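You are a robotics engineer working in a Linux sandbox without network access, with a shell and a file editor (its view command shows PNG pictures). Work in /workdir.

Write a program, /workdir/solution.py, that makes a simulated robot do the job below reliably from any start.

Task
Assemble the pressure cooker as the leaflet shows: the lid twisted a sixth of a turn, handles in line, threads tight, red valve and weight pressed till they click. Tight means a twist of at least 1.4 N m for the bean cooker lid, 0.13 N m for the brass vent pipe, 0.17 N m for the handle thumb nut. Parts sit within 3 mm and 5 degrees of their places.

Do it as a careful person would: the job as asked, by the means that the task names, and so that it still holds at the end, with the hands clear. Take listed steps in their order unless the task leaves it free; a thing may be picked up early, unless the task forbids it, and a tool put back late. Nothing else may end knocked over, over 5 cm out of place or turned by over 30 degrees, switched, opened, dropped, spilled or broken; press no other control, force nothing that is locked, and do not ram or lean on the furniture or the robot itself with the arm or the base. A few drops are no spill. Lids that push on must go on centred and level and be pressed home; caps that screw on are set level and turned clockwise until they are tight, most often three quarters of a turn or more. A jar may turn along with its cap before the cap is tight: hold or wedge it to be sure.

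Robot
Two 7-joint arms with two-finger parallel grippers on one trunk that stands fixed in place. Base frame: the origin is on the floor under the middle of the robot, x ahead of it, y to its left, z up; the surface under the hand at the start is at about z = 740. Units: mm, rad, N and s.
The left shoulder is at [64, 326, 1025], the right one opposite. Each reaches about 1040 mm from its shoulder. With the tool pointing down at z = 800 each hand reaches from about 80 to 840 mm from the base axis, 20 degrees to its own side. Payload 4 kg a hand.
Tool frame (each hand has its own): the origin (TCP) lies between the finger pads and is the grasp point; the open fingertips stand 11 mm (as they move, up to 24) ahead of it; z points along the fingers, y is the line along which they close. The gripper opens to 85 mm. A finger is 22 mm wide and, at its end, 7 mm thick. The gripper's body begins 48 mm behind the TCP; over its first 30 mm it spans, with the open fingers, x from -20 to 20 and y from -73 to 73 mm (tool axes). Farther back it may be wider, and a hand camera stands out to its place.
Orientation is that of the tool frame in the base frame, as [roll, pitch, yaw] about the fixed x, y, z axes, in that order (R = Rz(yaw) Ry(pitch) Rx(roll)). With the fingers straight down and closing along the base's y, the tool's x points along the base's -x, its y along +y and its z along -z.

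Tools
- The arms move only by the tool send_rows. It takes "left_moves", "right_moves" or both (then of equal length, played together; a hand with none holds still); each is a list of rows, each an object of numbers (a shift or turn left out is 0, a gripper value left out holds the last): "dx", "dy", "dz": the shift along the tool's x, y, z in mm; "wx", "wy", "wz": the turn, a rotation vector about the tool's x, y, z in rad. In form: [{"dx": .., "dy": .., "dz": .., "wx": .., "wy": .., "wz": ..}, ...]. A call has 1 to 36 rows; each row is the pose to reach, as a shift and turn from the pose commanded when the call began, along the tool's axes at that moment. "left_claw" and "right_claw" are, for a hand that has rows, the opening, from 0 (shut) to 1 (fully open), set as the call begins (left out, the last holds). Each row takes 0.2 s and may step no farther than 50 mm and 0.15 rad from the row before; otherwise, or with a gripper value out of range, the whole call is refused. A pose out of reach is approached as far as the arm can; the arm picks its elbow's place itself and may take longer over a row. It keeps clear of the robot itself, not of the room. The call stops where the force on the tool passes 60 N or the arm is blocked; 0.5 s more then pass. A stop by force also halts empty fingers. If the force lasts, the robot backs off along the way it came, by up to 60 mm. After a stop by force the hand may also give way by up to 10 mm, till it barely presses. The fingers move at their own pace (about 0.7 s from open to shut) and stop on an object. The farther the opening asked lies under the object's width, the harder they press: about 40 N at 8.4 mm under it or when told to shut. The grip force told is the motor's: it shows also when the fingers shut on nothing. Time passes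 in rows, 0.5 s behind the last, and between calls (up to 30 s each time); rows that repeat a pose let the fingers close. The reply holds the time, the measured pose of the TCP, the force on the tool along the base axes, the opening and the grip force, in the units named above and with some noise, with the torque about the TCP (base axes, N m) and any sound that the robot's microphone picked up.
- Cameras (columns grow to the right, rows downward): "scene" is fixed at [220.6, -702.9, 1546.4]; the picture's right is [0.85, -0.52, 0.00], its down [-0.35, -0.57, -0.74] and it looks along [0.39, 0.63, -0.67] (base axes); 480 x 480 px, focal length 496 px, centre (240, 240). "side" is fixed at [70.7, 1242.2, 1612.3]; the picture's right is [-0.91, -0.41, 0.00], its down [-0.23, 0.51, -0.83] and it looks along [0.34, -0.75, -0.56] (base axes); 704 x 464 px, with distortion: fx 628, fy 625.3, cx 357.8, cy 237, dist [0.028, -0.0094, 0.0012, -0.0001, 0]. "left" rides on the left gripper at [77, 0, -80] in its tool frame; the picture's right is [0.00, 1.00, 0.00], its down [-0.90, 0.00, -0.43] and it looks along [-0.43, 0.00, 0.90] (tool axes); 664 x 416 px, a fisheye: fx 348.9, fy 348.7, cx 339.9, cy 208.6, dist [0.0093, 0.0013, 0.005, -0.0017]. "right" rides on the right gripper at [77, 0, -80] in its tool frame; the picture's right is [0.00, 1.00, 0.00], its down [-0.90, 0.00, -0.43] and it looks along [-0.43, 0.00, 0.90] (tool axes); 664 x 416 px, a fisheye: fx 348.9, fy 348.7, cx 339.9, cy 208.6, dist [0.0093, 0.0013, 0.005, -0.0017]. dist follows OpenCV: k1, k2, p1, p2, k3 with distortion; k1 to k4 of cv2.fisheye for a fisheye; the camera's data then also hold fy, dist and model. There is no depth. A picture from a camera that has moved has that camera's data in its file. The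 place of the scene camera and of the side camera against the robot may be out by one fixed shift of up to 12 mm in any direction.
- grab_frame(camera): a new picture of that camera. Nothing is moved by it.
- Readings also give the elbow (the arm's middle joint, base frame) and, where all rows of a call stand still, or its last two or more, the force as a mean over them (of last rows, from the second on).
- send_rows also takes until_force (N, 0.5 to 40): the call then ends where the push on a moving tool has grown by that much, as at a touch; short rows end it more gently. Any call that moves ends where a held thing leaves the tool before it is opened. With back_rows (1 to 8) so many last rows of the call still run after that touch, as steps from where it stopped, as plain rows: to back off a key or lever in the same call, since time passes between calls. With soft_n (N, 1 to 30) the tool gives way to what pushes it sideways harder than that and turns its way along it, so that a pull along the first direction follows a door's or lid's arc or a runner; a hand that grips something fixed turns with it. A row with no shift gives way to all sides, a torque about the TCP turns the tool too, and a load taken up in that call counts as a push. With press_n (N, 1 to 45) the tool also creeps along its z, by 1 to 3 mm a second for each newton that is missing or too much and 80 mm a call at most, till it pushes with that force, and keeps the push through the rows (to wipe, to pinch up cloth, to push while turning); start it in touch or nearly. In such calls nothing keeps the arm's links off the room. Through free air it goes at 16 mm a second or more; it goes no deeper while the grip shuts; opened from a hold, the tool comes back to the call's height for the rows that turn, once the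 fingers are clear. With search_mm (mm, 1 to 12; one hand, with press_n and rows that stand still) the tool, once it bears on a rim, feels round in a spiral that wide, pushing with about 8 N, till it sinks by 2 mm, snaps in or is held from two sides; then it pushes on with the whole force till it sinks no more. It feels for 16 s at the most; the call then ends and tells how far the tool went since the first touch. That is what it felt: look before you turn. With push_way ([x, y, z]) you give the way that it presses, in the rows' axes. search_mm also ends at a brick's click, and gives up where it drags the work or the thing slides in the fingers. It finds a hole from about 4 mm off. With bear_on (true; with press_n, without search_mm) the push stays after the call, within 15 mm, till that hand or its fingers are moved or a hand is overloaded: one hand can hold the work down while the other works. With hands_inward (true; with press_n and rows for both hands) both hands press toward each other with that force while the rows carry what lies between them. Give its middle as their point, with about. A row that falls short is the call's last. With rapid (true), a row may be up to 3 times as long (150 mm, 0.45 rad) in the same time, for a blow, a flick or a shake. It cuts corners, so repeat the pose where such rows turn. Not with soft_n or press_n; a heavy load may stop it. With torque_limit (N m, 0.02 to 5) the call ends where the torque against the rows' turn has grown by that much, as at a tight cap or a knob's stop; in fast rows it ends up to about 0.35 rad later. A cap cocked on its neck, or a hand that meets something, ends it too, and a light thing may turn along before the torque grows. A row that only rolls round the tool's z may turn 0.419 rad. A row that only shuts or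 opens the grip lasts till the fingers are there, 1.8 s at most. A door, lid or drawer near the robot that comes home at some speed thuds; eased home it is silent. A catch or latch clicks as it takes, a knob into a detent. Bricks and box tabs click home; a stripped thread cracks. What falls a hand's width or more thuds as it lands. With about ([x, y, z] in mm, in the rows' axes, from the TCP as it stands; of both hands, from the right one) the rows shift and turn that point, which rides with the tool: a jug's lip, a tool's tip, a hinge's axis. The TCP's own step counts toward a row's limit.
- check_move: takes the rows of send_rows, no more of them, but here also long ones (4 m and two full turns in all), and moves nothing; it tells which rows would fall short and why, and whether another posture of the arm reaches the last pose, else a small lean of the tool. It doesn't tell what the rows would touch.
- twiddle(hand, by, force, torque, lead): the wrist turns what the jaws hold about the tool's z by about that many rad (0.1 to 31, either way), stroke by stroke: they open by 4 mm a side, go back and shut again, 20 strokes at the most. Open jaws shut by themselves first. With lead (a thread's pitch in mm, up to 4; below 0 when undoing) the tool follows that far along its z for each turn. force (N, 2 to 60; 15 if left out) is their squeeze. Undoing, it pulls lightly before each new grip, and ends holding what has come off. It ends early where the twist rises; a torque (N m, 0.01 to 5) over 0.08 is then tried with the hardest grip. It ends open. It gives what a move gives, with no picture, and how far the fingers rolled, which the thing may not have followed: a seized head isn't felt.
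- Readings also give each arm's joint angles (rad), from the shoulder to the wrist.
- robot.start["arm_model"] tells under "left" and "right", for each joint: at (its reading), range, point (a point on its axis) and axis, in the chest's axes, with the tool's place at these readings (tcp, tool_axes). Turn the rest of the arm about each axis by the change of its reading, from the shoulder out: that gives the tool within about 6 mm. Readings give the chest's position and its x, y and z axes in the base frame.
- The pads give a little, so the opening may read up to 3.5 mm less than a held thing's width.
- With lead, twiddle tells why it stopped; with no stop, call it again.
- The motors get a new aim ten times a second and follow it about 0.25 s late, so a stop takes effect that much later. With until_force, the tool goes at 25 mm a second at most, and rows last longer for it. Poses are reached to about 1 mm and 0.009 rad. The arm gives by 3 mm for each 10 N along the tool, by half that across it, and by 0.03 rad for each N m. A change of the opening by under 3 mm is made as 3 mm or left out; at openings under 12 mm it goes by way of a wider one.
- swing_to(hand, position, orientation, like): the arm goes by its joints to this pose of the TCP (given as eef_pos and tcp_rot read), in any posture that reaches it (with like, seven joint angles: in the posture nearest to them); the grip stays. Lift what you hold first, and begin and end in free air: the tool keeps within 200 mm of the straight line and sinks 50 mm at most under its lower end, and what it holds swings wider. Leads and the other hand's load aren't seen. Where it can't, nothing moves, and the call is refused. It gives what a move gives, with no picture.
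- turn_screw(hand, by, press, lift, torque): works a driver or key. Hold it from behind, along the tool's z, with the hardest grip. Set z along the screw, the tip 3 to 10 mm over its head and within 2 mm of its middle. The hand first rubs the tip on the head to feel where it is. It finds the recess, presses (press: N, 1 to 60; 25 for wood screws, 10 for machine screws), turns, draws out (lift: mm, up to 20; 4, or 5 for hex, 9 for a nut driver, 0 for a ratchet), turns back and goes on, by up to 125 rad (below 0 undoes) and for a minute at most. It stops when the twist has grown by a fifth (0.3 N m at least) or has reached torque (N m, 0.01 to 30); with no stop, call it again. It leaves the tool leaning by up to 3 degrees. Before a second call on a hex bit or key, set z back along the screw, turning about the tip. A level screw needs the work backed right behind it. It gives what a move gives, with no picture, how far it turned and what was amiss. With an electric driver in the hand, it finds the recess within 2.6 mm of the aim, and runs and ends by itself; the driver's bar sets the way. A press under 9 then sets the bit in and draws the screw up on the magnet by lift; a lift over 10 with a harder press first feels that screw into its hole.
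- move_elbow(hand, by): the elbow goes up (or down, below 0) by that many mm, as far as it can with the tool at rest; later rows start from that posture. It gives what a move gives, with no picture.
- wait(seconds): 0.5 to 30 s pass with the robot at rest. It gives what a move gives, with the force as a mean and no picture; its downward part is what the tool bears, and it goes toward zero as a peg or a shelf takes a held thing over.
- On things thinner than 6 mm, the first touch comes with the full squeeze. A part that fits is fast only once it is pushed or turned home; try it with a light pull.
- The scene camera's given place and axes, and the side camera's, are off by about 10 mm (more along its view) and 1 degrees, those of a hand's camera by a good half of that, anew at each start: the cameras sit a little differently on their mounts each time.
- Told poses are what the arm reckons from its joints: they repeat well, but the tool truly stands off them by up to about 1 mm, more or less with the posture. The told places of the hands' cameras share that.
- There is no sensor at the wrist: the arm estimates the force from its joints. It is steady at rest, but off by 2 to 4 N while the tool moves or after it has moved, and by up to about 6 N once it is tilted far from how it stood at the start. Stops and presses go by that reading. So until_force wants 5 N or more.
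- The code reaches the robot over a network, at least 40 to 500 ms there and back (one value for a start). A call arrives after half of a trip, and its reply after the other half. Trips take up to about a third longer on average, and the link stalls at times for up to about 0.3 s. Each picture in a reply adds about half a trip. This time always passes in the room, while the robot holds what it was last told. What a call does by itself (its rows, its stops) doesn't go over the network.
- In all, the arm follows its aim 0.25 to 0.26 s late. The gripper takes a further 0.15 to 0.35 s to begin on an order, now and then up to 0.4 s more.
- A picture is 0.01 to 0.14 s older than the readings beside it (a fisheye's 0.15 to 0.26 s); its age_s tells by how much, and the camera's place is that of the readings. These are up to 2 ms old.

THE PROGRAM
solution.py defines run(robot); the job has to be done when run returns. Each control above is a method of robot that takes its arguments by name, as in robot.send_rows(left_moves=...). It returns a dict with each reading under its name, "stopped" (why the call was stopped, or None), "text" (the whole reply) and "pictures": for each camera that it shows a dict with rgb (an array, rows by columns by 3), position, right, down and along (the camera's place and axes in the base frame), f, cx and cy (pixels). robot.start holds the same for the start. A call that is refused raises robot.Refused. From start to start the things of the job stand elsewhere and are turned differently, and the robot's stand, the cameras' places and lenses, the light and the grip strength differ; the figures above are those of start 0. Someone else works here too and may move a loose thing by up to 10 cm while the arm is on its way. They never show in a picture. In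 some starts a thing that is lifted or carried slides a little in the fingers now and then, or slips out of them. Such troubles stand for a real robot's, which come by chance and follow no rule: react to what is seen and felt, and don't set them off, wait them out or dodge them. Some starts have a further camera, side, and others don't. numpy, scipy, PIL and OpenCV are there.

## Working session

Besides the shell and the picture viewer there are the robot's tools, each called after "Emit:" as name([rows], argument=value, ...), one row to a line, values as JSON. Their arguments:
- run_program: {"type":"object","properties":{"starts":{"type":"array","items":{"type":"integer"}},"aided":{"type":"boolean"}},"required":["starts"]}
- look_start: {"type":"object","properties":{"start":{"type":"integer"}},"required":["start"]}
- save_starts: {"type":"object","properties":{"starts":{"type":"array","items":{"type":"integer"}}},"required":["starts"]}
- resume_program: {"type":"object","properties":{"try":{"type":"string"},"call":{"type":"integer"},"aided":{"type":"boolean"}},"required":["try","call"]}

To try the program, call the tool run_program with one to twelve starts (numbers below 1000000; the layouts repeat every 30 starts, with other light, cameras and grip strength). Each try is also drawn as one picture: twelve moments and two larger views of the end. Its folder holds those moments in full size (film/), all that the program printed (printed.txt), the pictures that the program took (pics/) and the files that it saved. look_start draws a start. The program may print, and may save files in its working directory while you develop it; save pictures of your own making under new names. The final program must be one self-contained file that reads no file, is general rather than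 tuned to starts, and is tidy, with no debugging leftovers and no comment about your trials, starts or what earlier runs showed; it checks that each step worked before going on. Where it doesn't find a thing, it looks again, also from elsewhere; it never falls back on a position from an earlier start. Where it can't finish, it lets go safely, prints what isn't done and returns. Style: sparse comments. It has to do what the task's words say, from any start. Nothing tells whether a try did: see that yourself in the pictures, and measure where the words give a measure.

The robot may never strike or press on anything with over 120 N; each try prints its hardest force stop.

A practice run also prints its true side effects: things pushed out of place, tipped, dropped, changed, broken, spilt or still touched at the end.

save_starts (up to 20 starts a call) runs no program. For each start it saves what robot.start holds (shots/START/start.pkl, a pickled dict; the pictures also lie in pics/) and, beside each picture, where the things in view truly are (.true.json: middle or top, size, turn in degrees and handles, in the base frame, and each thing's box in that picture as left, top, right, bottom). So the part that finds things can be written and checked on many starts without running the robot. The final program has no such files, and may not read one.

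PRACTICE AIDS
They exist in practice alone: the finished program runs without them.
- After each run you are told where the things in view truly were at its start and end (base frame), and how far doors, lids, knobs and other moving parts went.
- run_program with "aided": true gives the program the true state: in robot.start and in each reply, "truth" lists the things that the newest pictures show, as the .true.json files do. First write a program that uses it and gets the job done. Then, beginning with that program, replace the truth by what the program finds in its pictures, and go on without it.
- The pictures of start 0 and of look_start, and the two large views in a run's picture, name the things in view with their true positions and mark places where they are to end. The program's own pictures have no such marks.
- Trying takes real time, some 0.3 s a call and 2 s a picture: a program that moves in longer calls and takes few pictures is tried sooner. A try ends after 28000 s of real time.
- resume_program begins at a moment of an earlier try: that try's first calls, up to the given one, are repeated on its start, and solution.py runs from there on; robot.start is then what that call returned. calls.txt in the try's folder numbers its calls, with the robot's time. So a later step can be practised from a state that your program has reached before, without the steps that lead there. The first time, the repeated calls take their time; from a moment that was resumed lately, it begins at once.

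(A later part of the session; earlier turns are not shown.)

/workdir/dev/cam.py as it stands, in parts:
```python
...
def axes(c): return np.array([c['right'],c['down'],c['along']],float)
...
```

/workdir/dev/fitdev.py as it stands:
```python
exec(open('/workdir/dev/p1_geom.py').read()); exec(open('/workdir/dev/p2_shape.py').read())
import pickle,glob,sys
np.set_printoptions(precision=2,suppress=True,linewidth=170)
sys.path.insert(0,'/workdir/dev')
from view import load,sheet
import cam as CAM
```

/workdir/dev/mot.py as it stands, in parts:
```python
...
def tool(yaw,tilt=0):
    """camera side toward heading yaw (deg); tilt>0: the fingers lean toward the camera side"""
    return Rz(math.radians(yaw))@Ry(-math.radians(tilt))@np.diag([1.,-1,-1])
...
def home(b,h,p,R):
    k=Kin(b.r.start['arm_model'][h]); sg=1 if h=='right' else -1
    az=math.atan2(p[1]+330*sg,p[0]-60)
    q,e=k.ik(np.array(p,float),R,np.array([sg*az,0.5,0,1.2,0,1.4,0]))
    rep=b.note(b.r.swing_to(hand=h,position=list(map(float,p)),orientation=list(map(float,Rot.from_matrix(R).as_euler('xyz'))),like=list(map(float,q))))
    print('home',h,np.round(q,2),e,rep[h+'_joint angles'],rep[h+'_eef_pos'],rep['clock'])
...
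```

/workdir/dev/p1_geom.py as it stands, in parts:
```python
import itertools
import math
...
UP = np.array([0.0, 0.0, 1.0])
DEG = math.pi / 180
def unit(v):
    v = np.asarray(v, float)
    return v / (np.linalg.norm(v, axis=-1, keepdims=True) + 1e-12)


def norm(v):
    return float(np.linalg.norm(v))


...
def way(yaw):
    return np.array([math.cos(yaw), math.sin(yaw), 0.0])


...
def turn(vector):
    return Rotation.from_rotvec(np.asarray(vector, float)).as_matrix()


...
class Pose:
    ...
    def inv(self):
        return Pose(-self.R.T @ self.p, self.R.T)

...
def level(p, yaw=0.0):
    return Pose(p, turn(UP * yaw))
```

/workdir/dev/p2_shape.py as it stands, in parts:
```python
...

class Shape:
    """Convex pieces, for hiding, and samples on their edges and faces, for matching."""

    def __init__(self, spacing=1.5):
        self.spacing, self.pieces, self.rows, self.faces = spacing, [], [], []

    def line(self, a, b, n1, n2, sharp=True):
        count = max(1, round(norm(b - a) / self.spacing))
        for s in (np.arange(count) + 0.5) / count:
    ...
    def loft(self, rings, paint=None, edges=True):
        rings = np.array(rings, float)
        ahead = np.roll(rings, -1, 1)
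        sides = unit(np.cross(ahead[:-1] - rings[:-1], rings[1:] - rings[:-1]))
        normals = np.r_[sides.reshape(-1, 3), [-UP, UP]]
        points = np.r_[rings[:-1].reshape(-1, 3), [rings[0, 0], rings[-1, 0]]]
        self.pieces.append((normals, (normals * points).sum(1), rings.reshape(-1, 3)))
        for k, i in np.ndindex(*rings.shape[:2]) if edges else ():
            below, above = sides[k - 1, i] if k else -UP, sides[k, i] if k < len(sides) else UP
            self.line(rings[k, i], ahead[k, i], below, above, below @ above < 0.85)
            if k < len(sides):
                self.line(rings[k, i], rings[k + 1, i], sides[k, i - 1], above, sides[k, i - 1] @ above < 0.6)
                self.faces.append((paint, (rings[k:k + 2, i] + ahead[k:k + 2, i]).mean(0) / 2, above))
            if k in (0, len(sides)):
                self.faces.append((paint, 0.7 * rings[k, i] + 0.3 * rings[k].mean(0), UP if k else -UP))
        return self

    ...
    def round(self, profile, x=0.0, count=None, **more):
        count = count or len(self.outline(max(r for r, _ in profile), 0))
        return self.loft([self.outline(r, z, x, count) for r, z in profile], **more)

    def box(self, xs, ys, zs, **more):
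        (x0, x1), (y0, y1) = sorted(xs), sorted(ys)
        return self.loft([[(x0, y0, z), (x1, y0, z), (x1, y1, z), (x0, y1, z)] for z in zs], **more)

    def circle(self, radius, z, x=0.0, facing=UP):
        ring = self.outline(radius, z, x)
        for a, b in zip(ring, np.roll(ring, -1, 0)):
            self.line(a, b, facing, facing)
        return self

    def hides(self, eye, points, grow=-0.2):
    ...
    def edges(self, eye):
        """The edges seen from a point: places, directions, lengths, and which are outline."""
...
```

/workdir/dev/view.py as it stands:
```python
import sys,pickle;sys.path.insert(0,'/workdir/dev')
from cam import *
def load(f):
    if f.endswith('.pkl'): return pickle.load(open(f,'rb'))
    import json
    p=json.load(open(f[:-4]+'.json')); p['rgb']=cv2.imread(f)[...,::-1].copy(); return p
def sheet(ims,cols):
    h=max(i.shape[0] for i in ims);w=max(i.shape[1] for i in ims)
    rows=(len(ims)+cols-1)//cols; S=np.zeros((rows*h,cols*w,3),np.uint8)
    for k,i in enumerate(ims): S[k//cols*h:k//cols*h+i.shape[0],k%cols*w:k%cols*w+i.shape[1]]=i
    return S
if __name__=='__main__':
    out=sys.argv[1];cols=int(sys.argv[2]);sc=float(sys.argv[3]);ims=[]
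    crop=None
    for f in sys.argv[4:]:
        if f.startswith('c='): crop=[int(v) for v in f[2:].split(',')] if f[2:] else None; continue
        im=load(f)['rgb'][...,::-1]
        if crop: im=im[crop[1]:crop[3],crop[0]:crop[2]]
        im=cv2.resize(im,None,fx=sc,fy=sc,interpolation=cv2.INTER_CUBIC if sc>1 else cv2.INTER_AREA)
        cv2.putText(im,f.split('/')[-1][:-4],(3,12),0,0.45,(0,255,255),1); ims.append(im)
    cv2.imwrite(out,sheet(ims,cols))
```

```bash
cd /workdir; cat > dev/p3_view.py <<'E'


# ---------------------------------------------------------------- the gripper and its camera

PAD_HALF, PAD_THICK, PAD_LONG = 11.0, 7.5, 37.5


def tip_reach(gap):
    """How far the fingertips stand ahead of the TCP."""
    return -32.7 + math.sqrt(57.2 ** 2 - (gap / 2 - 5.2) ** 2)


def finger_shape(gap):
    shape, tip = Shape(1.0), tip_reach(gap)
    for s in (-1, 1):
        def ys(a, b):
            return s * (gap / 2 + a), s * (gap / 2 + b)
        shape.box((-PAD_HALF, PAD_HALF), ys(0, PAD_THICK), (tip - PAD_LONG, tip))
        shape.box((-8, 8), ys(PAD_THICK, 19), (tip - 45, tip - 5), edges=False)
        shape.box((-20, 20), ys(-1, 48), (tip - 90, tip - 37), edges=False)
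    return shape


class View:
    """A hand camera's picture; the camera's pose has x to the right, y down and z ahead."""

    def __init__(self, picture, tool, mount, gap):
        self.rgb = cv2.GaussianBlur(picture["rgb"].astype(np.float32), (0, 0), 0.6)
        self.focus = np.array([picture["f"], picture.get("fy", picture["f"])])
        self.centre = np.array([picture["cx"], picture["cy"]])
        self.dist = np.r_[np.asarray(picture["dist"])[3::-1], 1.0]
        self.tool, self.camera, self.gap = tool, tool @ mount, gap
        self.eye, self.fingers = self.camera.p, finger_shape(gap)

    def project(self, points):
        q = (np.asarray(points, float) - self.eye) @ self.camera.R
        r = np.hypot(q[..., 0], q[..., 1]) + 1e-9
        angle = np.arctan2(r, q[..., 2])
        bent = angle * np.polyval(self.dist, np.minimum(angle, 1.4) ** 2)
        return q[..., :2] * (bent / r)[..., None] * self.focus + self.centre

    def ray(self, pixels):
        q = (np.asarray(pixels, float) - self.centre) / self.focus
        angle = bent = np.hypot(q[..., 0], q[..., 1]) + 1e-9
        for _ in range(4):
            angle = bent / np.polyval(self.dist, angle ** 2)
        return np.concatenate([q * (np.sin(angle) / bent)[..., None], np.cos(angle)[..., None]], -1) @ self.camera.R.T

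    def within(self, pixels, margin=4):
        return ((pixels > margin) & (pixels < np.array(self.rgb.shape[1::-1]) - 1 - margin)).all(-1)

    def shows(self, points, grow=0.8):
        points, back = np.atleast_2d(points), self.tool.inv
        return self.within(self.project(points)) & ~self.fingers.hides(back(self.eye), back(points), grow)

    def sample(self, pixels, image=None):
        grid = np.asarray(pixels, np.float32)
        return cv2.remap(self.rgb if image is None else image, grid[..., 0], grid[..., 1], cv2.INTER_LINEAR,
                         borderMode=cv2.BORDER_REPLICATE)

    def steps(self, points, along, span):
        """The strongest colour steps across edges: their distances in mm, strengths, and the mm's direction."""
        across = unit(np.cross(points - self.eye, along))
        pixels = self.project(points)
        tangent = unit(self.project(points + along * 0.1) - pixels)
        normal = np.c_[-tangent[:, 1], tangent[:, 0]]
        scale = ((self.project(points + across * 0.1) - pixels) * normal).sum(1) * 10
        s = np.arange(-span - 1.5, span + 1.51, 0.5)
        line = pixels[:, None] + normal[:, None] * s[:, None]
        colours = sum(self.sample(line + tangent[:, None] * t) for t in (-0.9, 0, 0.9)) / 3
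        g = np.linalg.norm(colours[:, 3:] - colours[:, :-3], axis=2)
        g /= 12 + 0.05 * (colours[:, 3:] + colours[:, :-3]).mean(2)
        a, b, c = g[:, :-2], g[:, 1:-1], g[:, 2:]
        peak = np.where((b > a) & (b >= c), b * b / (1 + b * b), 0)
        place = (s[2:-3] + 0.25) + 0.25 * np.clip((a - c) / np.minimum(a - 2 * b + c, -1e-9), -1, 1)
        best = np.argsort(-peak, 1)[:, :4]
        return np.take_along_axis(place, best, 1), np.take_along_axis(peak, best, 1), across * scale[:, None]


def pull(places, strengths, moved, width):
    """Each sample's soft choice among its steps: the distance left in pixels, and how well it is met."""
    left = places - moved[:, None]
    w = strengths * np.exp(-0.5 * (left / width) ** 2)
    sharp = w * w + 1e-12
    return (sharp * left).sum(1) / sharp.sum(1), w.max(1)
E
cat >> dev/fitdev.py <<'E'
exec(open('/workdir/dev/p3_view.py').read())
M0=Pose([77,0,-80],Rotation.from_matrix(np.array([[0,1,0],[-0.9027,0,-0.4303],[-0.4303,0,0.9027]]).T).as_matrix())
def toolpose(p):
    if 'pose' in p: return Pose(*p['pose'])
    C=Pose(p['position'],Rotation.from_matrix(CAM.axes(p).T).as_matrix()); return C@M0.inv
def mount(d): return Pose(M0.p+d[:3],turn(np.array(d[3:])/100)@M0.R)
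def draw(view,items,scale=3,crop=None,raw=None):
    im=np.clip(view.rgb,0,255).astype(np.uint8)[...,::-1]
    P=[]
    for shape,pose in items:
        p,t,l,rim=shape.edges(pose.inv(view.eye)); p=pose(p); P.append(view.project(p[view.shows(p,-0.3)]))
    P=np.concatenate(P)
    if crop is None: crop=np.r_[np.maximum(P.min(0)-12,0),P.max(0)+12].astype(int)
    if scale>20: scale=scale/max(crop[2]-crop[0],crop[3]-crop[1])
    im=im[crop[1]:crop[3],crop[0]:crop[2]]
    im=cv2.resize(im,None,fx=scale,fy=scale,interpolation=cv2.INTER_CUBIC)
    for u in P: cv2.circle(im,tuple(np.round(((u-crop[:2]+.5)*scale-.5)*8).astype(int)),7,(255,0,255),-1,cv2.LINE_AA,3)
    return im
def devfit(build,x,pics,spans=(10,6,4,2.5,2,2),prior=None,free=None,verbose=True):
    """build(x,k)->(mount,tool,[(shape,pose)]) ; sample order must not depend on x"""
    x=np.array(x,float); x0=x.copy(); free=np.arange(len(x)) if free is None else np.array(free)
    prior=np.full(len(x),30.) if prior is None else np.array(prior,float)
    for span in spans:
        PL=[];ST=[];J=[];K=[]
        for k,pic in enumerate(pics):
            m,tl,items=build(x,k); v=View(pic,tl,m,pic.get('gap',85))
            alts=[]
            for i in free:
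                y=x.copy();y[i]+=1e-3;alts.append(build(y,k))
            for n,(shape,pose) in enumerate(items):
                rows=np.asarray(shape.rows); p,t,l,rim=shape.edges(pose.inv(v.eye))
                if not len(p): continue
                idx=np.array([np.argmin(np.abs(rows[:,:3]-q).sum(1)) for q in p])
                P=pose(p); ok=v.shows(P,-0.3 if shape.spacing==1.0 and 'own' in pic else .8); P=P[ok];idx=idx[ok]
                if len(P)<3: continue
                pl,st,G=v.steps(P,t[ok]@pose.R.T,span)
                cols=[]
                for m2,tl2,it2 in alts:
                    s2,p2=it2[n]; r2=np.asarray(s2.rows)
                    if len(r2)!=len(rows): r2=rows
                    Q=(v.camera@(tl2@m2).inv)(p2(r2[idx,:3]))
                    cols.append(((Q-P)*G).sum(1)*1e3)
                PL.append(pl);ST.append(st);J.append(np.array(cols).T);K.append(np.full(len(P),k))
        PL,ST,J,K=map(np.concatenate,(PL,ST,J,K)); d=np.zeros(len(free))
        for width in np.geomspace(span*.6,max(.6,span*.2),8):
            r,w=pull(PL,ST,J@d,width)
            H=(J*w[:,None]).T@J+np.diag(1/prior[free]**2)
            d+=np.linalg.solve(H,J.T@(w*r)-(x[free]+d-x0[free])/prior[free]**2)
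        x[free]+=d
    r,w=pull(PL,ST,J@d,.7)
    if verbose: print('score %.2f rms %.2f'%(w.mean(),np.sqrt((w*r*r).sum()/w.sum())),'per view',np.array([w[K==k].mean() for k in range(len(pics)) if (K==k).any()]))
    return x
E
cat > dev/c1.py <<'E'
exec(open('/workdir/dev/fitdev.py').read())
BOARD=Shape(4).box((-140,140),(-35,35),(0,10))
RING=Shape(5).circle(98,10).circle(88,10)
POT=Shape(5).circle(102,123)
HAN=Shape(3).box((-93.5,93.5),(-15,15),(0,18))
res={}
for s in (0,1,4,7):
  for h in ('right','left'):
    pics=[load(f'runs/008_start{s}/{h}_v{i}.pkl') for i in range(10)]
    T={t['name']:t for t in pics[-1]['truth']}
    b=T['valve board'];r=T['cooker sealing ring'];p=T['bean cooker pot']
    pc=np.array(p['centre'])-71.5*way(p['yaw']*DEG)
    x0=[0,0,0,0,0,0,*b['centre'][:2],b['yaw'],*r['centre'][:2],*pc[:2],740]
    def build(x,k):
        return mount(x[:6]),toolpose(pics[k]),[(BOARD,level([x[6],x[7],x[13]],x[8]*DEG)),(RING,level([x[9],x[10],x[13]])),(POT,level([x[11],x[12],x[13]]))]
    x=devfit(build,x0,pics,spans=(14,14,8,5,3,2,2),prior=[5]*3+[1]*3+[1]*8)
    print(s,h,x[:6],x[6:]-x0[6:]); res[s,h]=x[:6]
    if s==0 and h=='right':
        cv2.imwrite('v/a.png',sheet([draw(View(pics[k],build(x,k)[1],mount(x[:6]),85),build(x,k)[2],1.2,np.array([0,0,664,416])) for k in (0,3,8,9)],2))
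pickle.dump(res,open('dev/mounts.pkl','wb'))
E
time python3 dev/c1.py
```

```text
score 0.62 rms 0.41 per view [0.63 0.56 0.65 0.57 0.61 0.61 0.65 0.62 0.72 0.61]
0 right [-2.89  3.39 14.87 -0.47 -0.38 -1.16] [-0.65  0.08 -0.47 -0.05 -0.53  0.96  0.82 -0.48]
score 0.64 rms 0.39 per view [0.59 0.45 0.71 0.49 0.6  0.66 0.66 0.71 0.67 0.67]
0 left [-0.07  1.09 -4.42 -0.25 -0.03  0.5 ] [ 0.26 -1.41 -0.43  0.62 -2.05  1.54 -0.85  1.49]
score 0.66 rms 0.36 per view [0.75 0.61 0.69 0.6  0.63 0.65 0.64 0.67 0.73 0.67]
1 right [-0.44 -3.2  -4.31 -0.03  0.03  0.57] [-0.52  0.14  0.2   0.03 -0.68  0.46  0.45 -0.24]
score 0.43 rms 0.50 per view [0.37 0.5  0.5  0.39 0.43 0.51 0.48 0.53 0.44 0.25]
1 left [ 0.52  5.81  3.25 -0.77 -0.53 -0.3 ] [-0.83 -1.39  0.06  0.54 -3.39  0.7  -1.16 -2.17]
score 0.52 rms 0.44 per view [0.52 0.48 0.55 0.54 0.5  0.61 0.54 0.58 0.47 0.47]
4 right [ 3.5  -1.74 -7.06 -0.29  0.04  1.51] [ 0.28 -0.89 -0.61  0.14 -1.8   1.9  -0.09 -1.88]
score 0.64 rms 0.36 per view [0.62 0.43 0.66 0.68 0.63 0.68 0.66 0.67 0.67 0.6 ]
4 left [-0.92  3.95  2.87 -0.55 -0.82  1.08] [-0.5  -2.   -0.44  0.4  -2.76  2.91 -0.69 -0.17]
score 0.66 rms 0.36 per view [0.67 0.64 0.67 0.63 0.62 0.68 0.61 0.7  0.68 0.7 ]
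7 right [ 2.32  1.12  8.34 -0.72  0.63  1.6 ] [-0.72 -0.28 -0.04 -0.07 -1.01  0.34 -0.25 -0.03]
score 0.59 rms 0.41 per view [0.64 0.47 0.63 0.55 0.53 0.62 0.62 0.54 0.59 0.61]
7 left [ 2.48 -3.29  1.6   0.19 -0.04 -0.24] [-0.12 -1.66  0.06  0.93 -2.61  3.49 -1.69  0.06]
real	0m12.696s
user	0m12.628s
sys	0m0.148s
```

View /workdir/v/a.png

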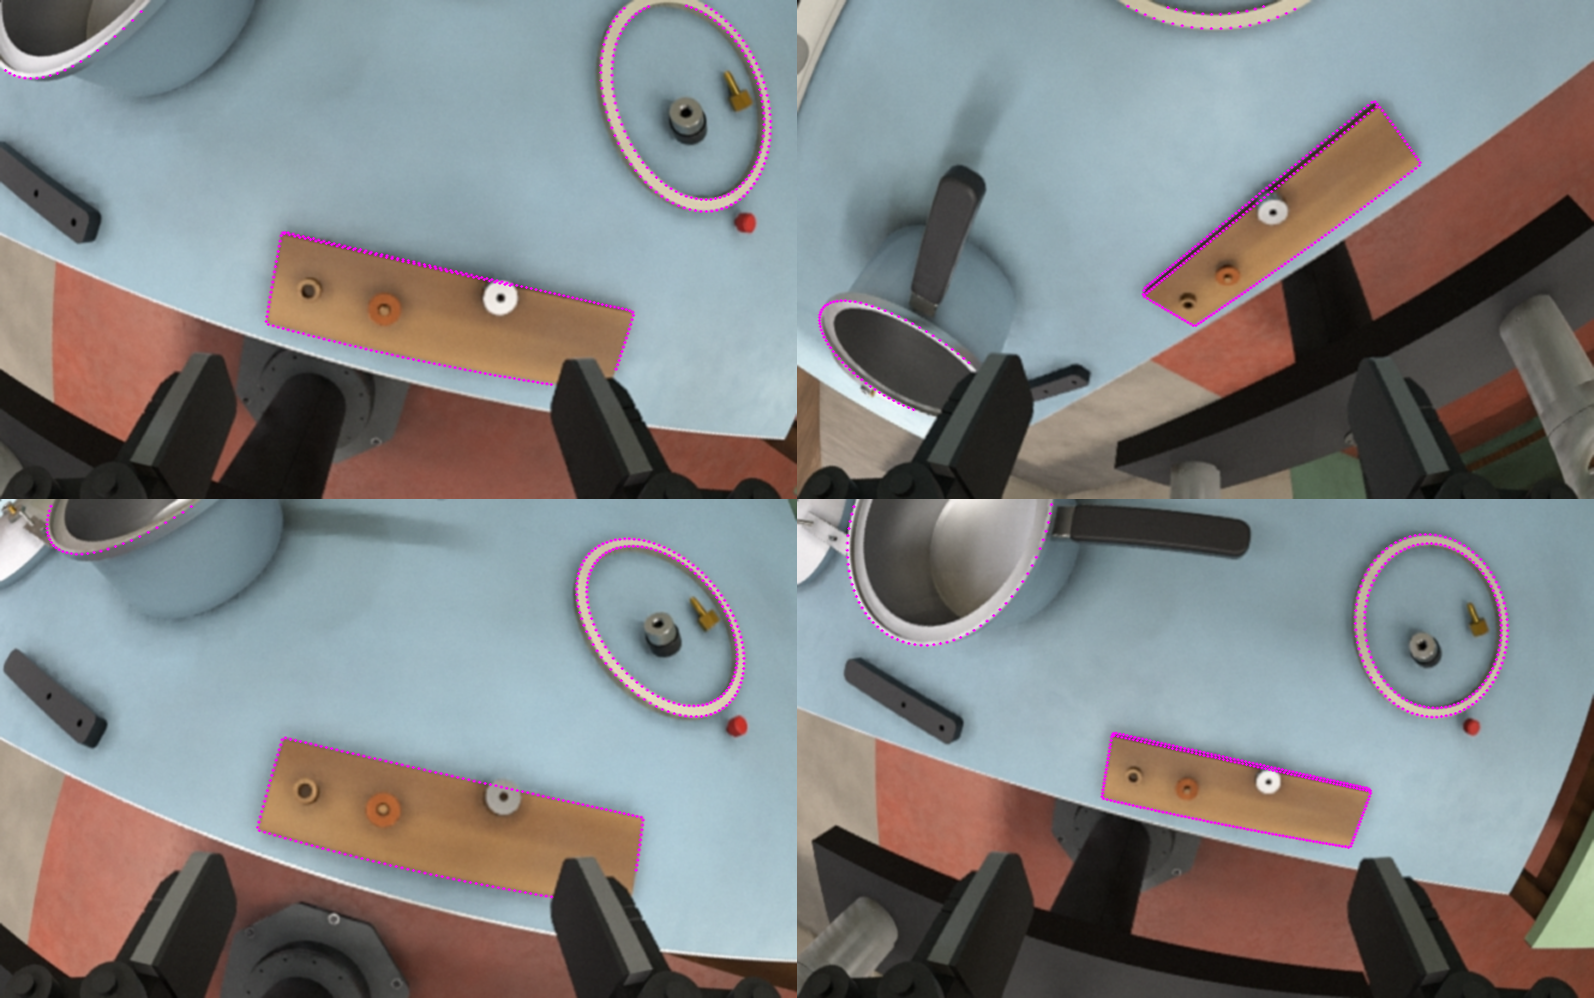

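```bash
cd /workdir; cat > dev/c2.py <<'E'
exec(open('/workdir/dev/fitdev.py').read())
res=pickle.load(open('dev/mounts.pkl','rb'))
def fing(gap,tip,thick,half,dy,long=37.5):
    sh=Shape(1.0)
    for s in (-1,1):
        ys=lambda a,b:(s*(gap/2+a),s*(gap/2+b))
        sh.box((-half,half),ys(dy,thick),(tip-long,tip))
        sh.box((-8,8),ys(thick,19),(tip-45,tip-5),edges=False)
        sh.box((-20,20),ys(-1,48),(tip-90,tip-37),edges=False)
    return sh
View.shows=lambda self,p,g=0:self.within(self.project(p))
out=[]
for (s,h),m in res.items():
    row=[]
    for i in range(5):
        p=load(f'runs/008_start{s}/{h}_f{i}.pkl'); g=p['gap']
        def build(x,k): return mount(m),Pose(),[(fing(g,x[0],x[1],x[2],x[3]),Pose([x[4],x[5],0]))]
        x=devfit(build,[tip_reach(g),7.4,11.1,0,0,0],[p],spans=(8,5,3,2,2),prior=[5,1,.3,1,.01,1],verbose=False)
        row.append(np.r_[g,x[[0,1,2,3,5]]])
        if (s,h) in((0,'right'),(7,'left')) and i in (0,2,4): out.append(draw(View(p,Pose(),mount(m),g),build(x,0)[2],4,np.array([330,250,530,400]) if i==0 else np.array([240,250,440,400])))
    print(s,h,*row)
cv2.imwrite('v/a.png',sheet([out[i] for i in (0,1,2,4)],2))
E
time python3 dev/c2.py
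```

```text
0 right [85.3  11.25  5.91 12.08  0.8   0.53] [64.   18.54  6.01 12.4   0.91  0.52] [42.   21.23  6.89 10.86  0.26  0.52] [21.2  20.56  6.83 10.59  0.07  0.52] [ 0.   19.75  5.72 11.06  0.88  0.57]
0 left [85.3  11.46  5.93 12.16  0.86 -0.04] [64.5  19.04  5.76 12.5   0.73 -0.06] [42.4  21.21  6.71 10.92  0.11 -0.08] [21.2  20.71  6.87 10.56  0.06 -0.08] [ 0.   19.79  5.7  11.06 -0.61 -0.07]
1 right [85.3  12.34  6.1  12.19  0.97  0.12] [64.5  19.86  5.9  12.5   0.8   0.13] [42.4  19.09  6.82 10.88  0.12  0.17] [21.3  21.09  6.81 10.8   0.06  0.17] [ 0.   20.56  5.75 11.07  0.47  0.1 ]
1 left [85.3  12.93  6.49 11.85  1.18  0.63] [64.5  20.24  6.34 12.02  1.03  0.65] [42.4  21.    7.12 10.48  0.2   0.54] [21.3  22.88  7.04 10.46  0.22  0.55] [ 0.   21.49  5.85 11.09  0.7   0.68]
4 right [85.1  12.42  6.36 11.98  1.07  0.28] [64.4  19.89  6.09 12.28  0.86  0.31] [42.3  19.99  6.96 10.69  0.19  0.29] [21.2  21.29  6.9  10.8   0.21  0.28] [ 0.   20.58  5.8  11.07 -0.48  0.35]
4 left [85.1  11.07  6.3  12.17  1.2   0.57] [64.4  18.67  6.06 12.49  0.96  0.56] [42.3  18.25  6.97 10.89  0.28  0.56] [21.2  20.5   6.97 10.62  0.19  0.55] [ 0.   19.47  5.72 11.06  0.92  0.61]
7 right [85.2  11.28  6.04 12.23  0.96  0.4 ] [64.4  18.78  5.86 12.59  0.81  0.41] [42.3  18.16  6.81 10.9   0.16  0.41] [21.2  20.65  6.9  10.47  0.08  0.4 ] [ 0.   23.45  5.7  11.08 -0.77  0.32]
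7 left [85.2  11.27  6.34 12.25  1.2   0.21] [64.4  18.72  6.13 12.55  1.01  0.18] [42.3  18.46  7.01 10.92  0.31  0.18] [21.2  20.42  6.96 10.84  0.24  0.16] [ 0.   19.98  5.77 11.07 -0.56  0.15]
real	0m16.650s
user	0m16.622s
sys	0m0.204s
```

View /workdir/v/a.png

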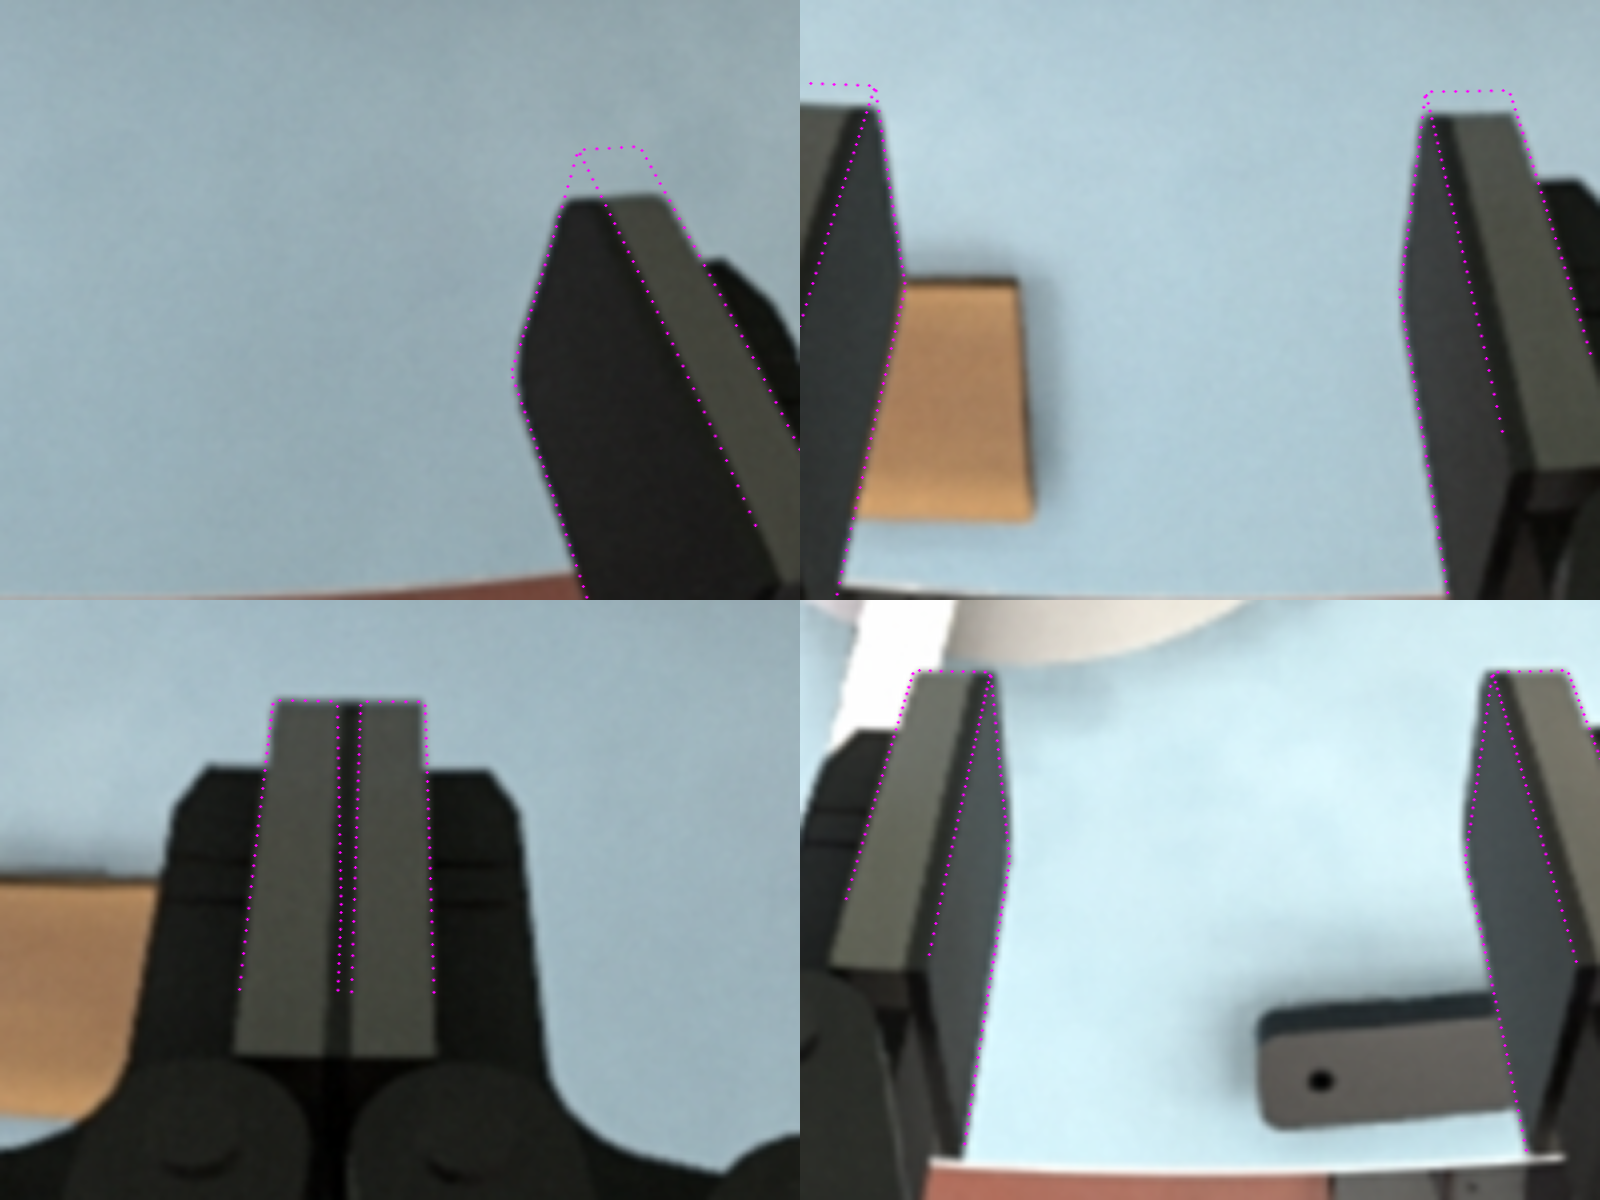

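```bash
cd /workdir; cat > dev/c2.py <<'E'
exec(open('/workdir/dev/fitdev.py').read())
res=pickle.load(open('dev/mounts.pkl','rb'))
X=np.array([1.,0,0])
def fing(gap,tip,thick,half,dy,long=37.5,lean=0):
    sh=Shape(1.0)
    for s in (-1,1):
        a,b=s*(gap/2+dy),s*(gap/2+thick); l=s*lean
        def L(p,q,n):
            p=np.array(p,float);q=np.array(q,float)
            for t in (np.arange(n)+1)/(n+1): sh.rows.append(np.r_[p+(q-p)*t,unit(q-p),X,X,1,1])
        L((half,a,tip),(half,b,tip),6)
        L((half,b,tip),(half,b+l*7/37,tip-7),5)
        L((half,b+l*10/37,tip-12),(half,b+l,tip-long),8)
        L((half,a+l+s*1.5,tip-long),(half,b+l,tip-long),4)
        if gap>15:
            L((half,a,tip),(-half,a,tip),14)
            L((-half,a,tip),(-half,a+l,tip-long),24)
    return sh
View.shows=lambda self,p,g=0:self.within(self.project(p))
out=[]
for (s,h),m in res.items():
    row=[]
    for i in range(5):
        p=load(f'runs/008_start{s}/{h}_f{i}.pkl'); g=p['gap']
        def build(x,k): return mount(m),Pose(),[(fing(g,x[0],x[1],x[2],x[3],x[4],x[6]),Pose([0,x[5],0]))]
        x=devfit(build,[[7,14.5,18.5,20.7,20.3][i],6.8,11,0,37.5,0.3,0],[p],spans=(5,3,2,2),prior=[5,1,.001,1,1,1,1],verbose=False)
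        row.append(np.r_[x[[0,1,3,4,5,6]]])
        if (s,h) in((0,'right'),(7,'left')) and i in (0,2,4): out.append(draw(View(p,Pose(),mount(m),g),build(x,0)[2],2.5,np.array([330,250,530,400]) if i==0 else np.array([240,250,440,400])))
    print(s,h,*row)
cv2.imwrite('v/a.png',sheet(out,3))
E
time python3 dev/c2.py
```

```text
0 right [ 7.    6.62  0.14 36.63  0.49  0.18] [17.05  6.84  0.32 37.86  0.51  0.03] [18.25  6.63  0.05 37.14  0.5   0.39] [19.99  6.5  -0.08 37.14  0.54  0.39] [19.84  5.53  0.   36.63  0.55  0.28]
0 left [10.1   6.8   0.25 37.52 -0.05  0.  ] [17.08  6.66  0.1  37.52 -0.07  0.01] [18.19  6.43 -0.31 37.86 -0.09  0.59] [19.99  6.57 -0.03 37.48 -0.07  0.34] [19.96  5.6   0.   35.92 -0.07  0.2 ]
1 right [11.03  7.04  0.38 37.64  0.13 -0.06] [14.63  6.73  0.11 37.85  0.13  0.11] [18.92  6.51 -0.22 37.98  0.14  0.6 ] [20.71  6.56 -0.06 37.89  0.14  0.4 ] [20.64  5.64 -0.   37.48  0.18  0.19]
1 left [ 8.94  7.13  0.5  37.39  0.48 -0.03] [15.71  6.8   0.29 37.4   0.51  0.15] [20.09  6.49 -0.21 37.51  0.6   0.82] [22.05  6.59  0.09 37.74  0.58  0.49] [21.58  5.54 -0.   37.46  0.6   0.49]
4 right [11.15  7.    0.51 37.47  0.28  0.11] [17.99  6.77  0.28 37.53  0.3   0.13] [19.2   6.44 -0.15 37.6   0.27  0.69] [20.89  6.56  0.11 37.41  0.26  0.43] [20.77  5.51  0.   35.83  0.34  0.47]
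4 left [ 9.72  7.2   0.55 38.36  0.54 -0.02] [16.87  6.96  0.33 37.67  0.55  0.  ] [18.17  6.68 -0.05 37.9   0.56  0.52] [19.88  6.68  0.04 37.43  0.58  0.37] [19.57  5.57 -0.   36.73  0.59  0.26]
7 right [ 9.97  6.89  0.3  38.88  0.4   0.08] [13.78  6.67  0.12 37.22  0.4   0.13] [18.15  6.54 -0.11 37.35  0.4   0.43] [19.92  6.57 -0.04 37.25  0.4   0.38] [19.73  5.64 -0.   36.83  0.42  0.12]
7 left [ 9.81  7.18  0.51 38.71  0.22  0.07] [13.98  6.9   0.23 37.65  0.2   0.22] [18.38  6.69 -0.04 37.81  0.18  0.56] [20.14  6.75  0.11 37.69  0.12  0.31] [20.11  5.68  0.   36.18  0.15  0.14]
real	0m4.422s
user	0m4.484s
sys	0m0.136s
```

View /workdir/v/a.png

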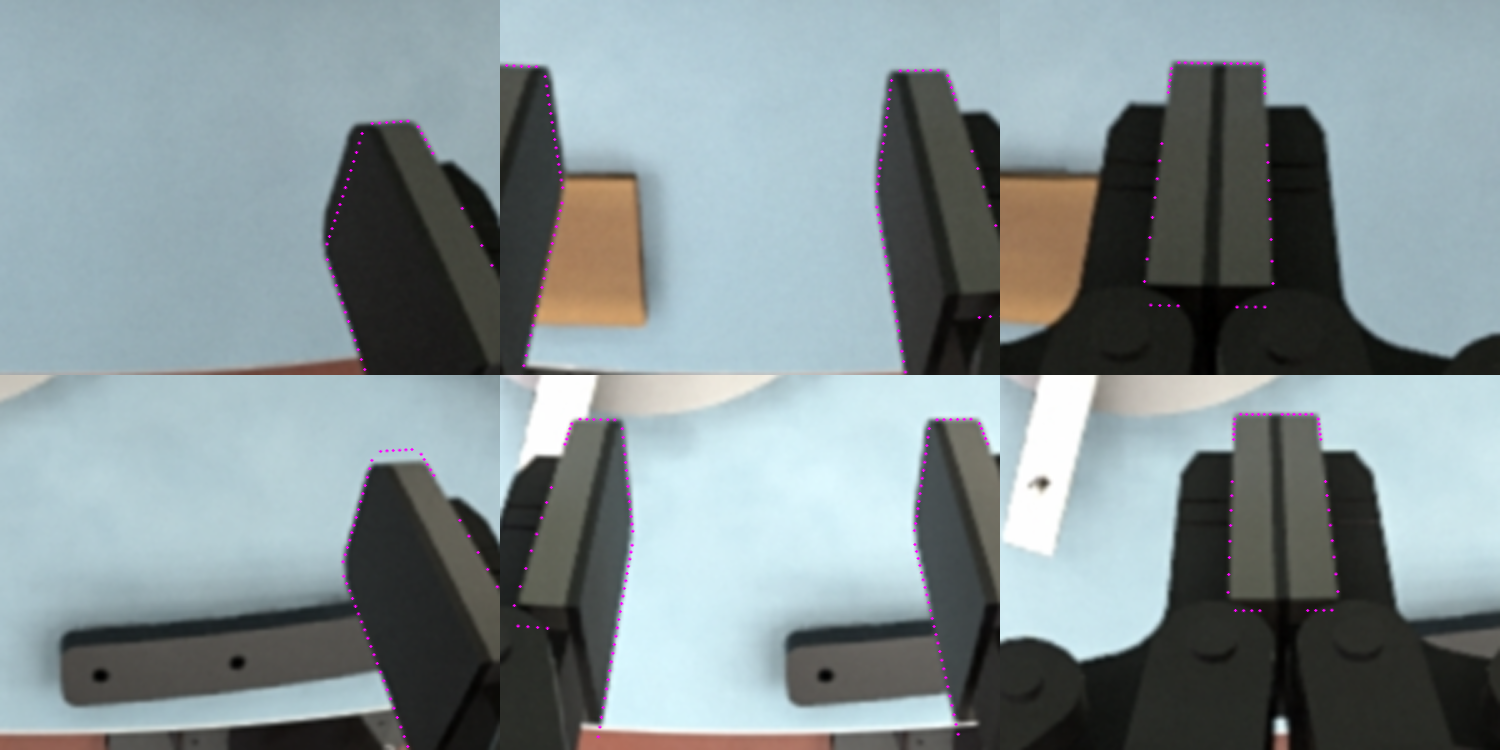

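```bash
cd /workdir; python3 - <<'E'
s=open('dev/p2_shape.py').read()
s=s.replace("""        normals = np.r_[sides.reshape(-1, 3), [-UP, UP]]
""","""        top = unit(np.cross(rings[0] - rings[0, 0], ahead[0] - rings[0, 0]).sum(0))
        normals = np.r_[sides.reshape(-1, 3), [-top, top]]
""").replace("sides[k - 1, i] if k else -UP, sides[k, i] if k < len(sides) else UP","sides[k - 1, i] if k else -top, sides[k, i] if k < len(sides) else top").replace("UP if k else -UP))","top if k else -top))")
s=s.replace("""class Shape:""","""def rounded(x0, x1, y0, y1, r0, r1):
    \"\"\"A rectangle's outline with corners of radius r0 at x0 and r1 at x1.\"\"\"
    corners = (x1 - r1, y1 - r1, r1), (x0 + r0, y1 - r0, r0), (x0 + r0, y0 + r0, r0), (x1 - r1, y0 + r1, r1)
    return [(x + r * math.cos(a), y + r * math.sin(a))
            for k, (x, y, r) in enumerate(corners) for a in (k + np.linspace(0, 1, 7 if r else 1)) * math.pi / 2]


class Shape:""")
open('dev/p2_shape.py','w').write(s)
E
cat > dev/c2.py <<'E'
exec(open('/workdir/dev/fitdev.py').read())
res=pickle.load(open('dev/mounts.pkl','rb'))
X=np.array([1.,0,0])
def fing(gap,tip,thick,half,dy,r,long=37.5):
    sh=Shape(1.0)
    for s in (-1,1):
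        ys=sorted([s*(gap/2+dy),s*(gap/2+thick)])
        sh.loft([[(x,y,z) for z,x in rounded(tip-long,tip,-half,half,0,r)] for y in ys])
        ys=lambda a,b:(s*(gap/2+a),s*(gap/2+b))
        sh.box((-8,8),ys(thick,19),(tip-45,tip-8),edges=False)
    rows=np.array(sh.rows); rows[:,12]=((rows[:,2]<tip-long+.1)&(rows[:,0]>half-.1))|((rows[:,0]>half-.1)&(np.abs(rows[:,1])>gap/2+4)); sh.rows=rows
    return sh
View.shows=lambda self,p,g=0:self.within(self.project(p))
out=[]
for (s,h),m in res.items():
    row=[]
    for i in range(5):
        p=load(f'runs/008_start{s}/{h}_f{i}.pkl'); g=p['gap']
        def build(x,k): return mount(m),Pose(),[(fing(g,x[0],x[1],x[2],x[3],x[4],x[6]),Pose([0,x[5],0]))]
        x=devfit(build,[[10.5,17.5,21.5,23.7,23.3][i],6.7,11.05,0,6,0.3,37.3],[p],spans=(5,3,2,2),prior=[5,1,.1,1,1,1,1],verbose=False)
        row.append(x)
        if (s,h) in((0,'right'),(7,'left')) and i in (0,2,4): out.append(draw(View(p,Pose(),mount(m),g),build(x,0)[2],2.5,np.array([330,250,530,400]) if i==0 else np.array([240,250,440,400])))
    print(s,h,*row[:4])
cv2.imwrite('v/a.png',sheet(out,3))
E
time python3 dev/c2.py
```

```text
0 right [10.32  6.72 11.05  0.23  5.44  0.51 37.7 ] [17.27  6.83 11.05  0.34  5.31  0.52 37.62] [21.6   6.81 11.06  0.31  5.29  0.51 37.66] [23.44  6.7  11.03  0.18  5.33  0.52 37.58]
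0 left [10.35  6.69 11.13  0.3   5.64 -0.04 37.36] [17.32  6.68 10.99  0.1   5.35 -0.06 37.65] [21.74  6.69 11.    0.14  5.47 -0.08 37.67] [23.72  6.76 11.02  0.21  5.51 -0.08 37.78]
1 right [11.13  6.95 11.06  0.36  5.37  0.13 37.72] [18.18  6.77 11.07  0.19  5.36  0.15 37.8 ] [22.61  6.75 11.07  0.17  5.69  0.15 37.79] [24.52  6.75 11.04  0.17  5.62  0.17 37.84]
1 left [12.08  7.12 11.02  0.54  4.94  0.51 37.51] [19.16  6.96 11.    0.36  5.14  0.5  37.51] [23.54  6.91 10.99  0.34  5.32  0.5  37.56] [25.45  6.89 11.    0.38  5.07  0.55 37.49]
4 right [11.45  7.05 11.02  0.57  5.69  0.28 37.52] [18.4   6.87 10.98  0.35  5.46  0.29 37.51] [22.56  6.86 11.01  0.3   5.17  0.29 37.33] [24.55  6.86 11.02  0.34  5.37  0.29 37.43]
4 left [ 9.9   7.18 11.03  0.55  5.22  0.54 37.74] [17.1   6.93 11.05  0.35  5.37  0.55 37.84] [21.54  6.91 11.03  0.32  5.21  0.56 37.89] [23.44  6.86 11.03  0.29  5.42  0.56 37.87]
7 right [10.22  6.92 11.06  0.36  5.25  0.4  37.9 ] [17.24  6.74 11.05  0.2   5.41  0.41 37.77] [21.63  6.75 11.03  0.2   5.49  0.41 37.77] [23.59  6.77 11.01  0.2   5.57  0.41 37.82]
7 left [10.13  7.2  11.05  0.58  5.15  0.24 37.77] [17.19  7.   11.06  0.4   5.05  0.19 37.82] [21.73  6.97 11.    0.35  5.15  0.17 37.86] [23.67  6.91 11.01  0.33  5.3   0.15 37.88]
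real	0m20.328s
user	0m20.307s
sys	0m0.196s
```

View /workdir/v/a.png

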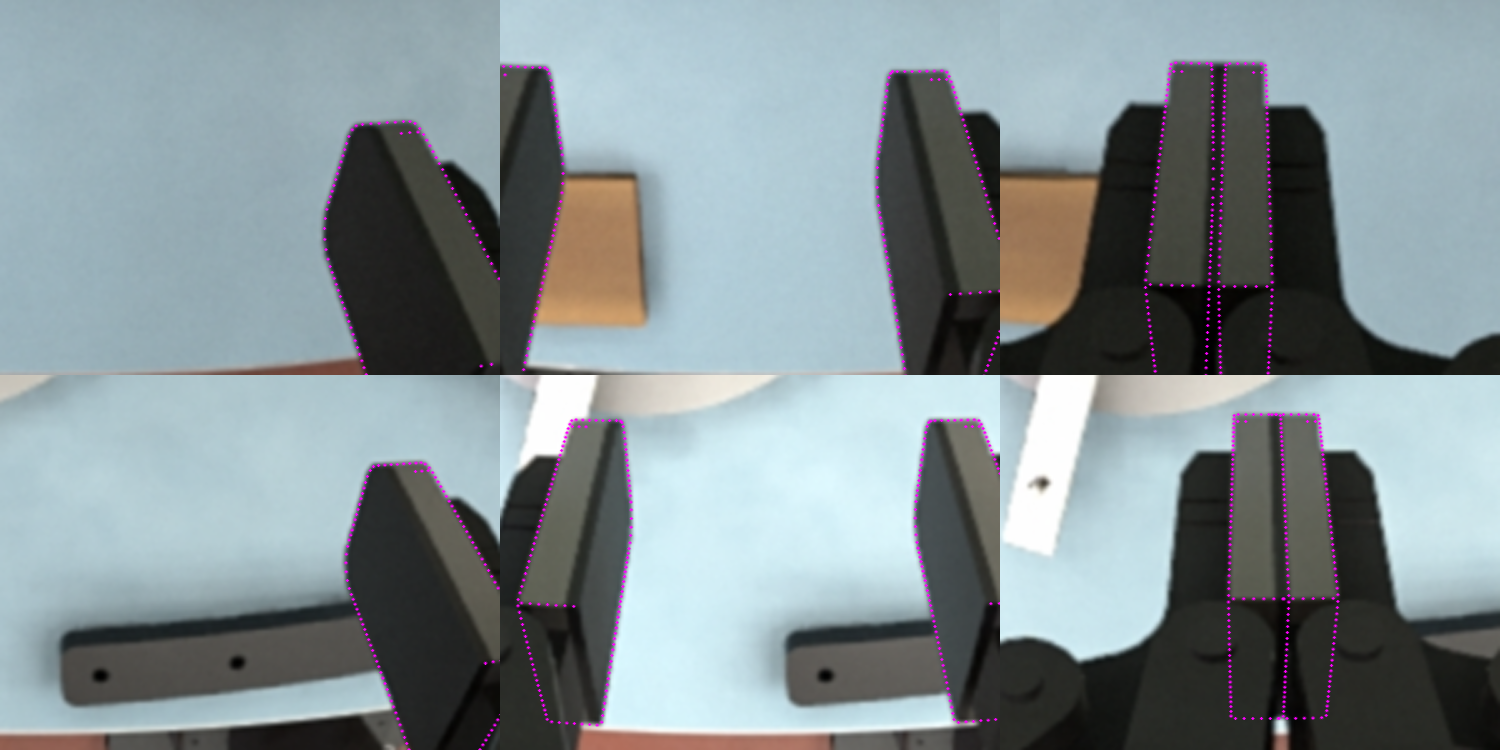

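```bash
cd /workdir; python3 - <<'E'
s=open('dev/p3_view.py').read()
a=s.index('PAD_HALF,');b=s.index('class View')
s=s[:a]+'''PAD_HALF, PAD_THICK, PAD_LONG = 11.05, 6.85, 37.7


def tip_reach(gap):
    """How far the fingertips stand ahead of the TCP."""
    return -32.9 + math.sqrt(57.15 ** 2 - (gap / 2 - 5.6) ** 2)


@functools.lru_cache(64)
def finger_shape(gap, edges=False):
    shape, tip = Shape(1.0), tip_reach(gap)
    pad = rounded(tip - PAD_LONG, tip, -PAD_HALF, PAD_HALF, 0, 5.35)
    for s in (-1, 1):
        def ys(a, b):
            return sorted([s * (gap / 2 + a), s * (gap / 2 + b)])
        shape.loft([[(x, y, z) for z, x in pad] for y in ys(0.25, PAD_THICK)], edges=edges)
        shape.box((-8, 8), ys(PAD_THICK, 16), (tip - 45, tip - 7), edges=False)
        shape.box((-20, 20), ys(0, 48), (tip - 90, tip - PAD_LONG - 3), edges=False)
    return shape


'''+s[b:]
open('dev/p3_view.py','w').write(s)
E
sed -i 's/^import itertools/import functools\nimport itertools/' dev/p1_geom.py
cat > dev/c3.py <<'E'
exec(open('/workdir/dev/fitdev.py').read())
res=pickle.load(open('dev/mounts.pkl','rb'))
View.shows=lambda self,p,g=0:self.within(self.project(p))
def pads(g):
    sh=finger_shape.__wrapped__(g,True); rows=np.array(sh.rows); rows[:,12]=0; sh.rows=rows; return sh
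for use in ((0,),(0,2),(0,1,2,3)):
  D=[]
  for (s,h),m in res.items():
    pics=[load(f'runs/008_start{s}/{h}_f{i}.pkl') for i in use]; S=[pads(p['gap']) for p in pics]
    def build(x,k): return mount(x),Pose(),[(S[k],Pose())]
    x=devfit(build,m,pics,spans=(3,2,2),prior=[8]*3+[1]*3,verbose=False)
    A,B=mount(x),mount(m); E=B@A.inv
    d=np.r_[x[3:]-m[3:],E([0,0,20])-[0,0,20],E([0,0,80])-[0,0,80]]; D.append(d)
    if len(use)==4: print(s,h,d)
  print(use,'mean',np.mean(D,0),'\n std',np.std(D,0))
E
time python3 dev/c3.py
```

```text
(0,) mean [-0.1   0.06 -0.2   0.24  0.34 -0.26  0.21  0.28 -0.26] 
 std [0.14 0.23 0.15 0.25 0.2  0.73 0.33 0.22 0.73]
(0, 2) mean [-0.11  0.54 -0.18  0.05  0.32 -0.17 -0.27  0.25 -0.17] 
 std [0.18 0.28 0.16 0.24 0.21 0.69 0.34 0.2  0.69]
0 right [-0.15  0.11 -0.22 -0.1   0.51 -0.38 -0.17  0.43 -0.38]
0 left [-0.06  0.82 -0.02 -0.41 -0.08 -0.   -0.9  -0.11 -0.01]
1 right [ 0.04  1.   -0.24 -0.24  0.18  0.6  -0.84  0.2   0.59]
1 left [-0.57  0.44 -0.48  0.19  0.47  1.22 -0.07  0.13  1.22]
4 right [ 0.12  0.92 -0.2   0.04  0.33  0.24 -0.51  0.4   0.24]
4 left [-0.17  0.6  -0.26  0.17  0.56 -0.99 -0.19  0.46 -0.99]
7 right [-0.07  0.89 -0.1  -0.27  0.4  -0.34 -0.81  0.35 -0.35]
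7 left [-0.13  0.6   0.14  0.3   0.12 -0.87 -0.06  0.05 -0.87]
(0, 1, 2, 3) mean [-0.12  0.67 -0.17 -0.04  0.31 -0.07 -0.44  0.24 -0.07] 
 std [0.19 0.28 0.17 0.24 0.21 0.69 0.34 0.19 0.69]
real	0m2.480s
user	0m2.525s
sys	0m0.148s
```

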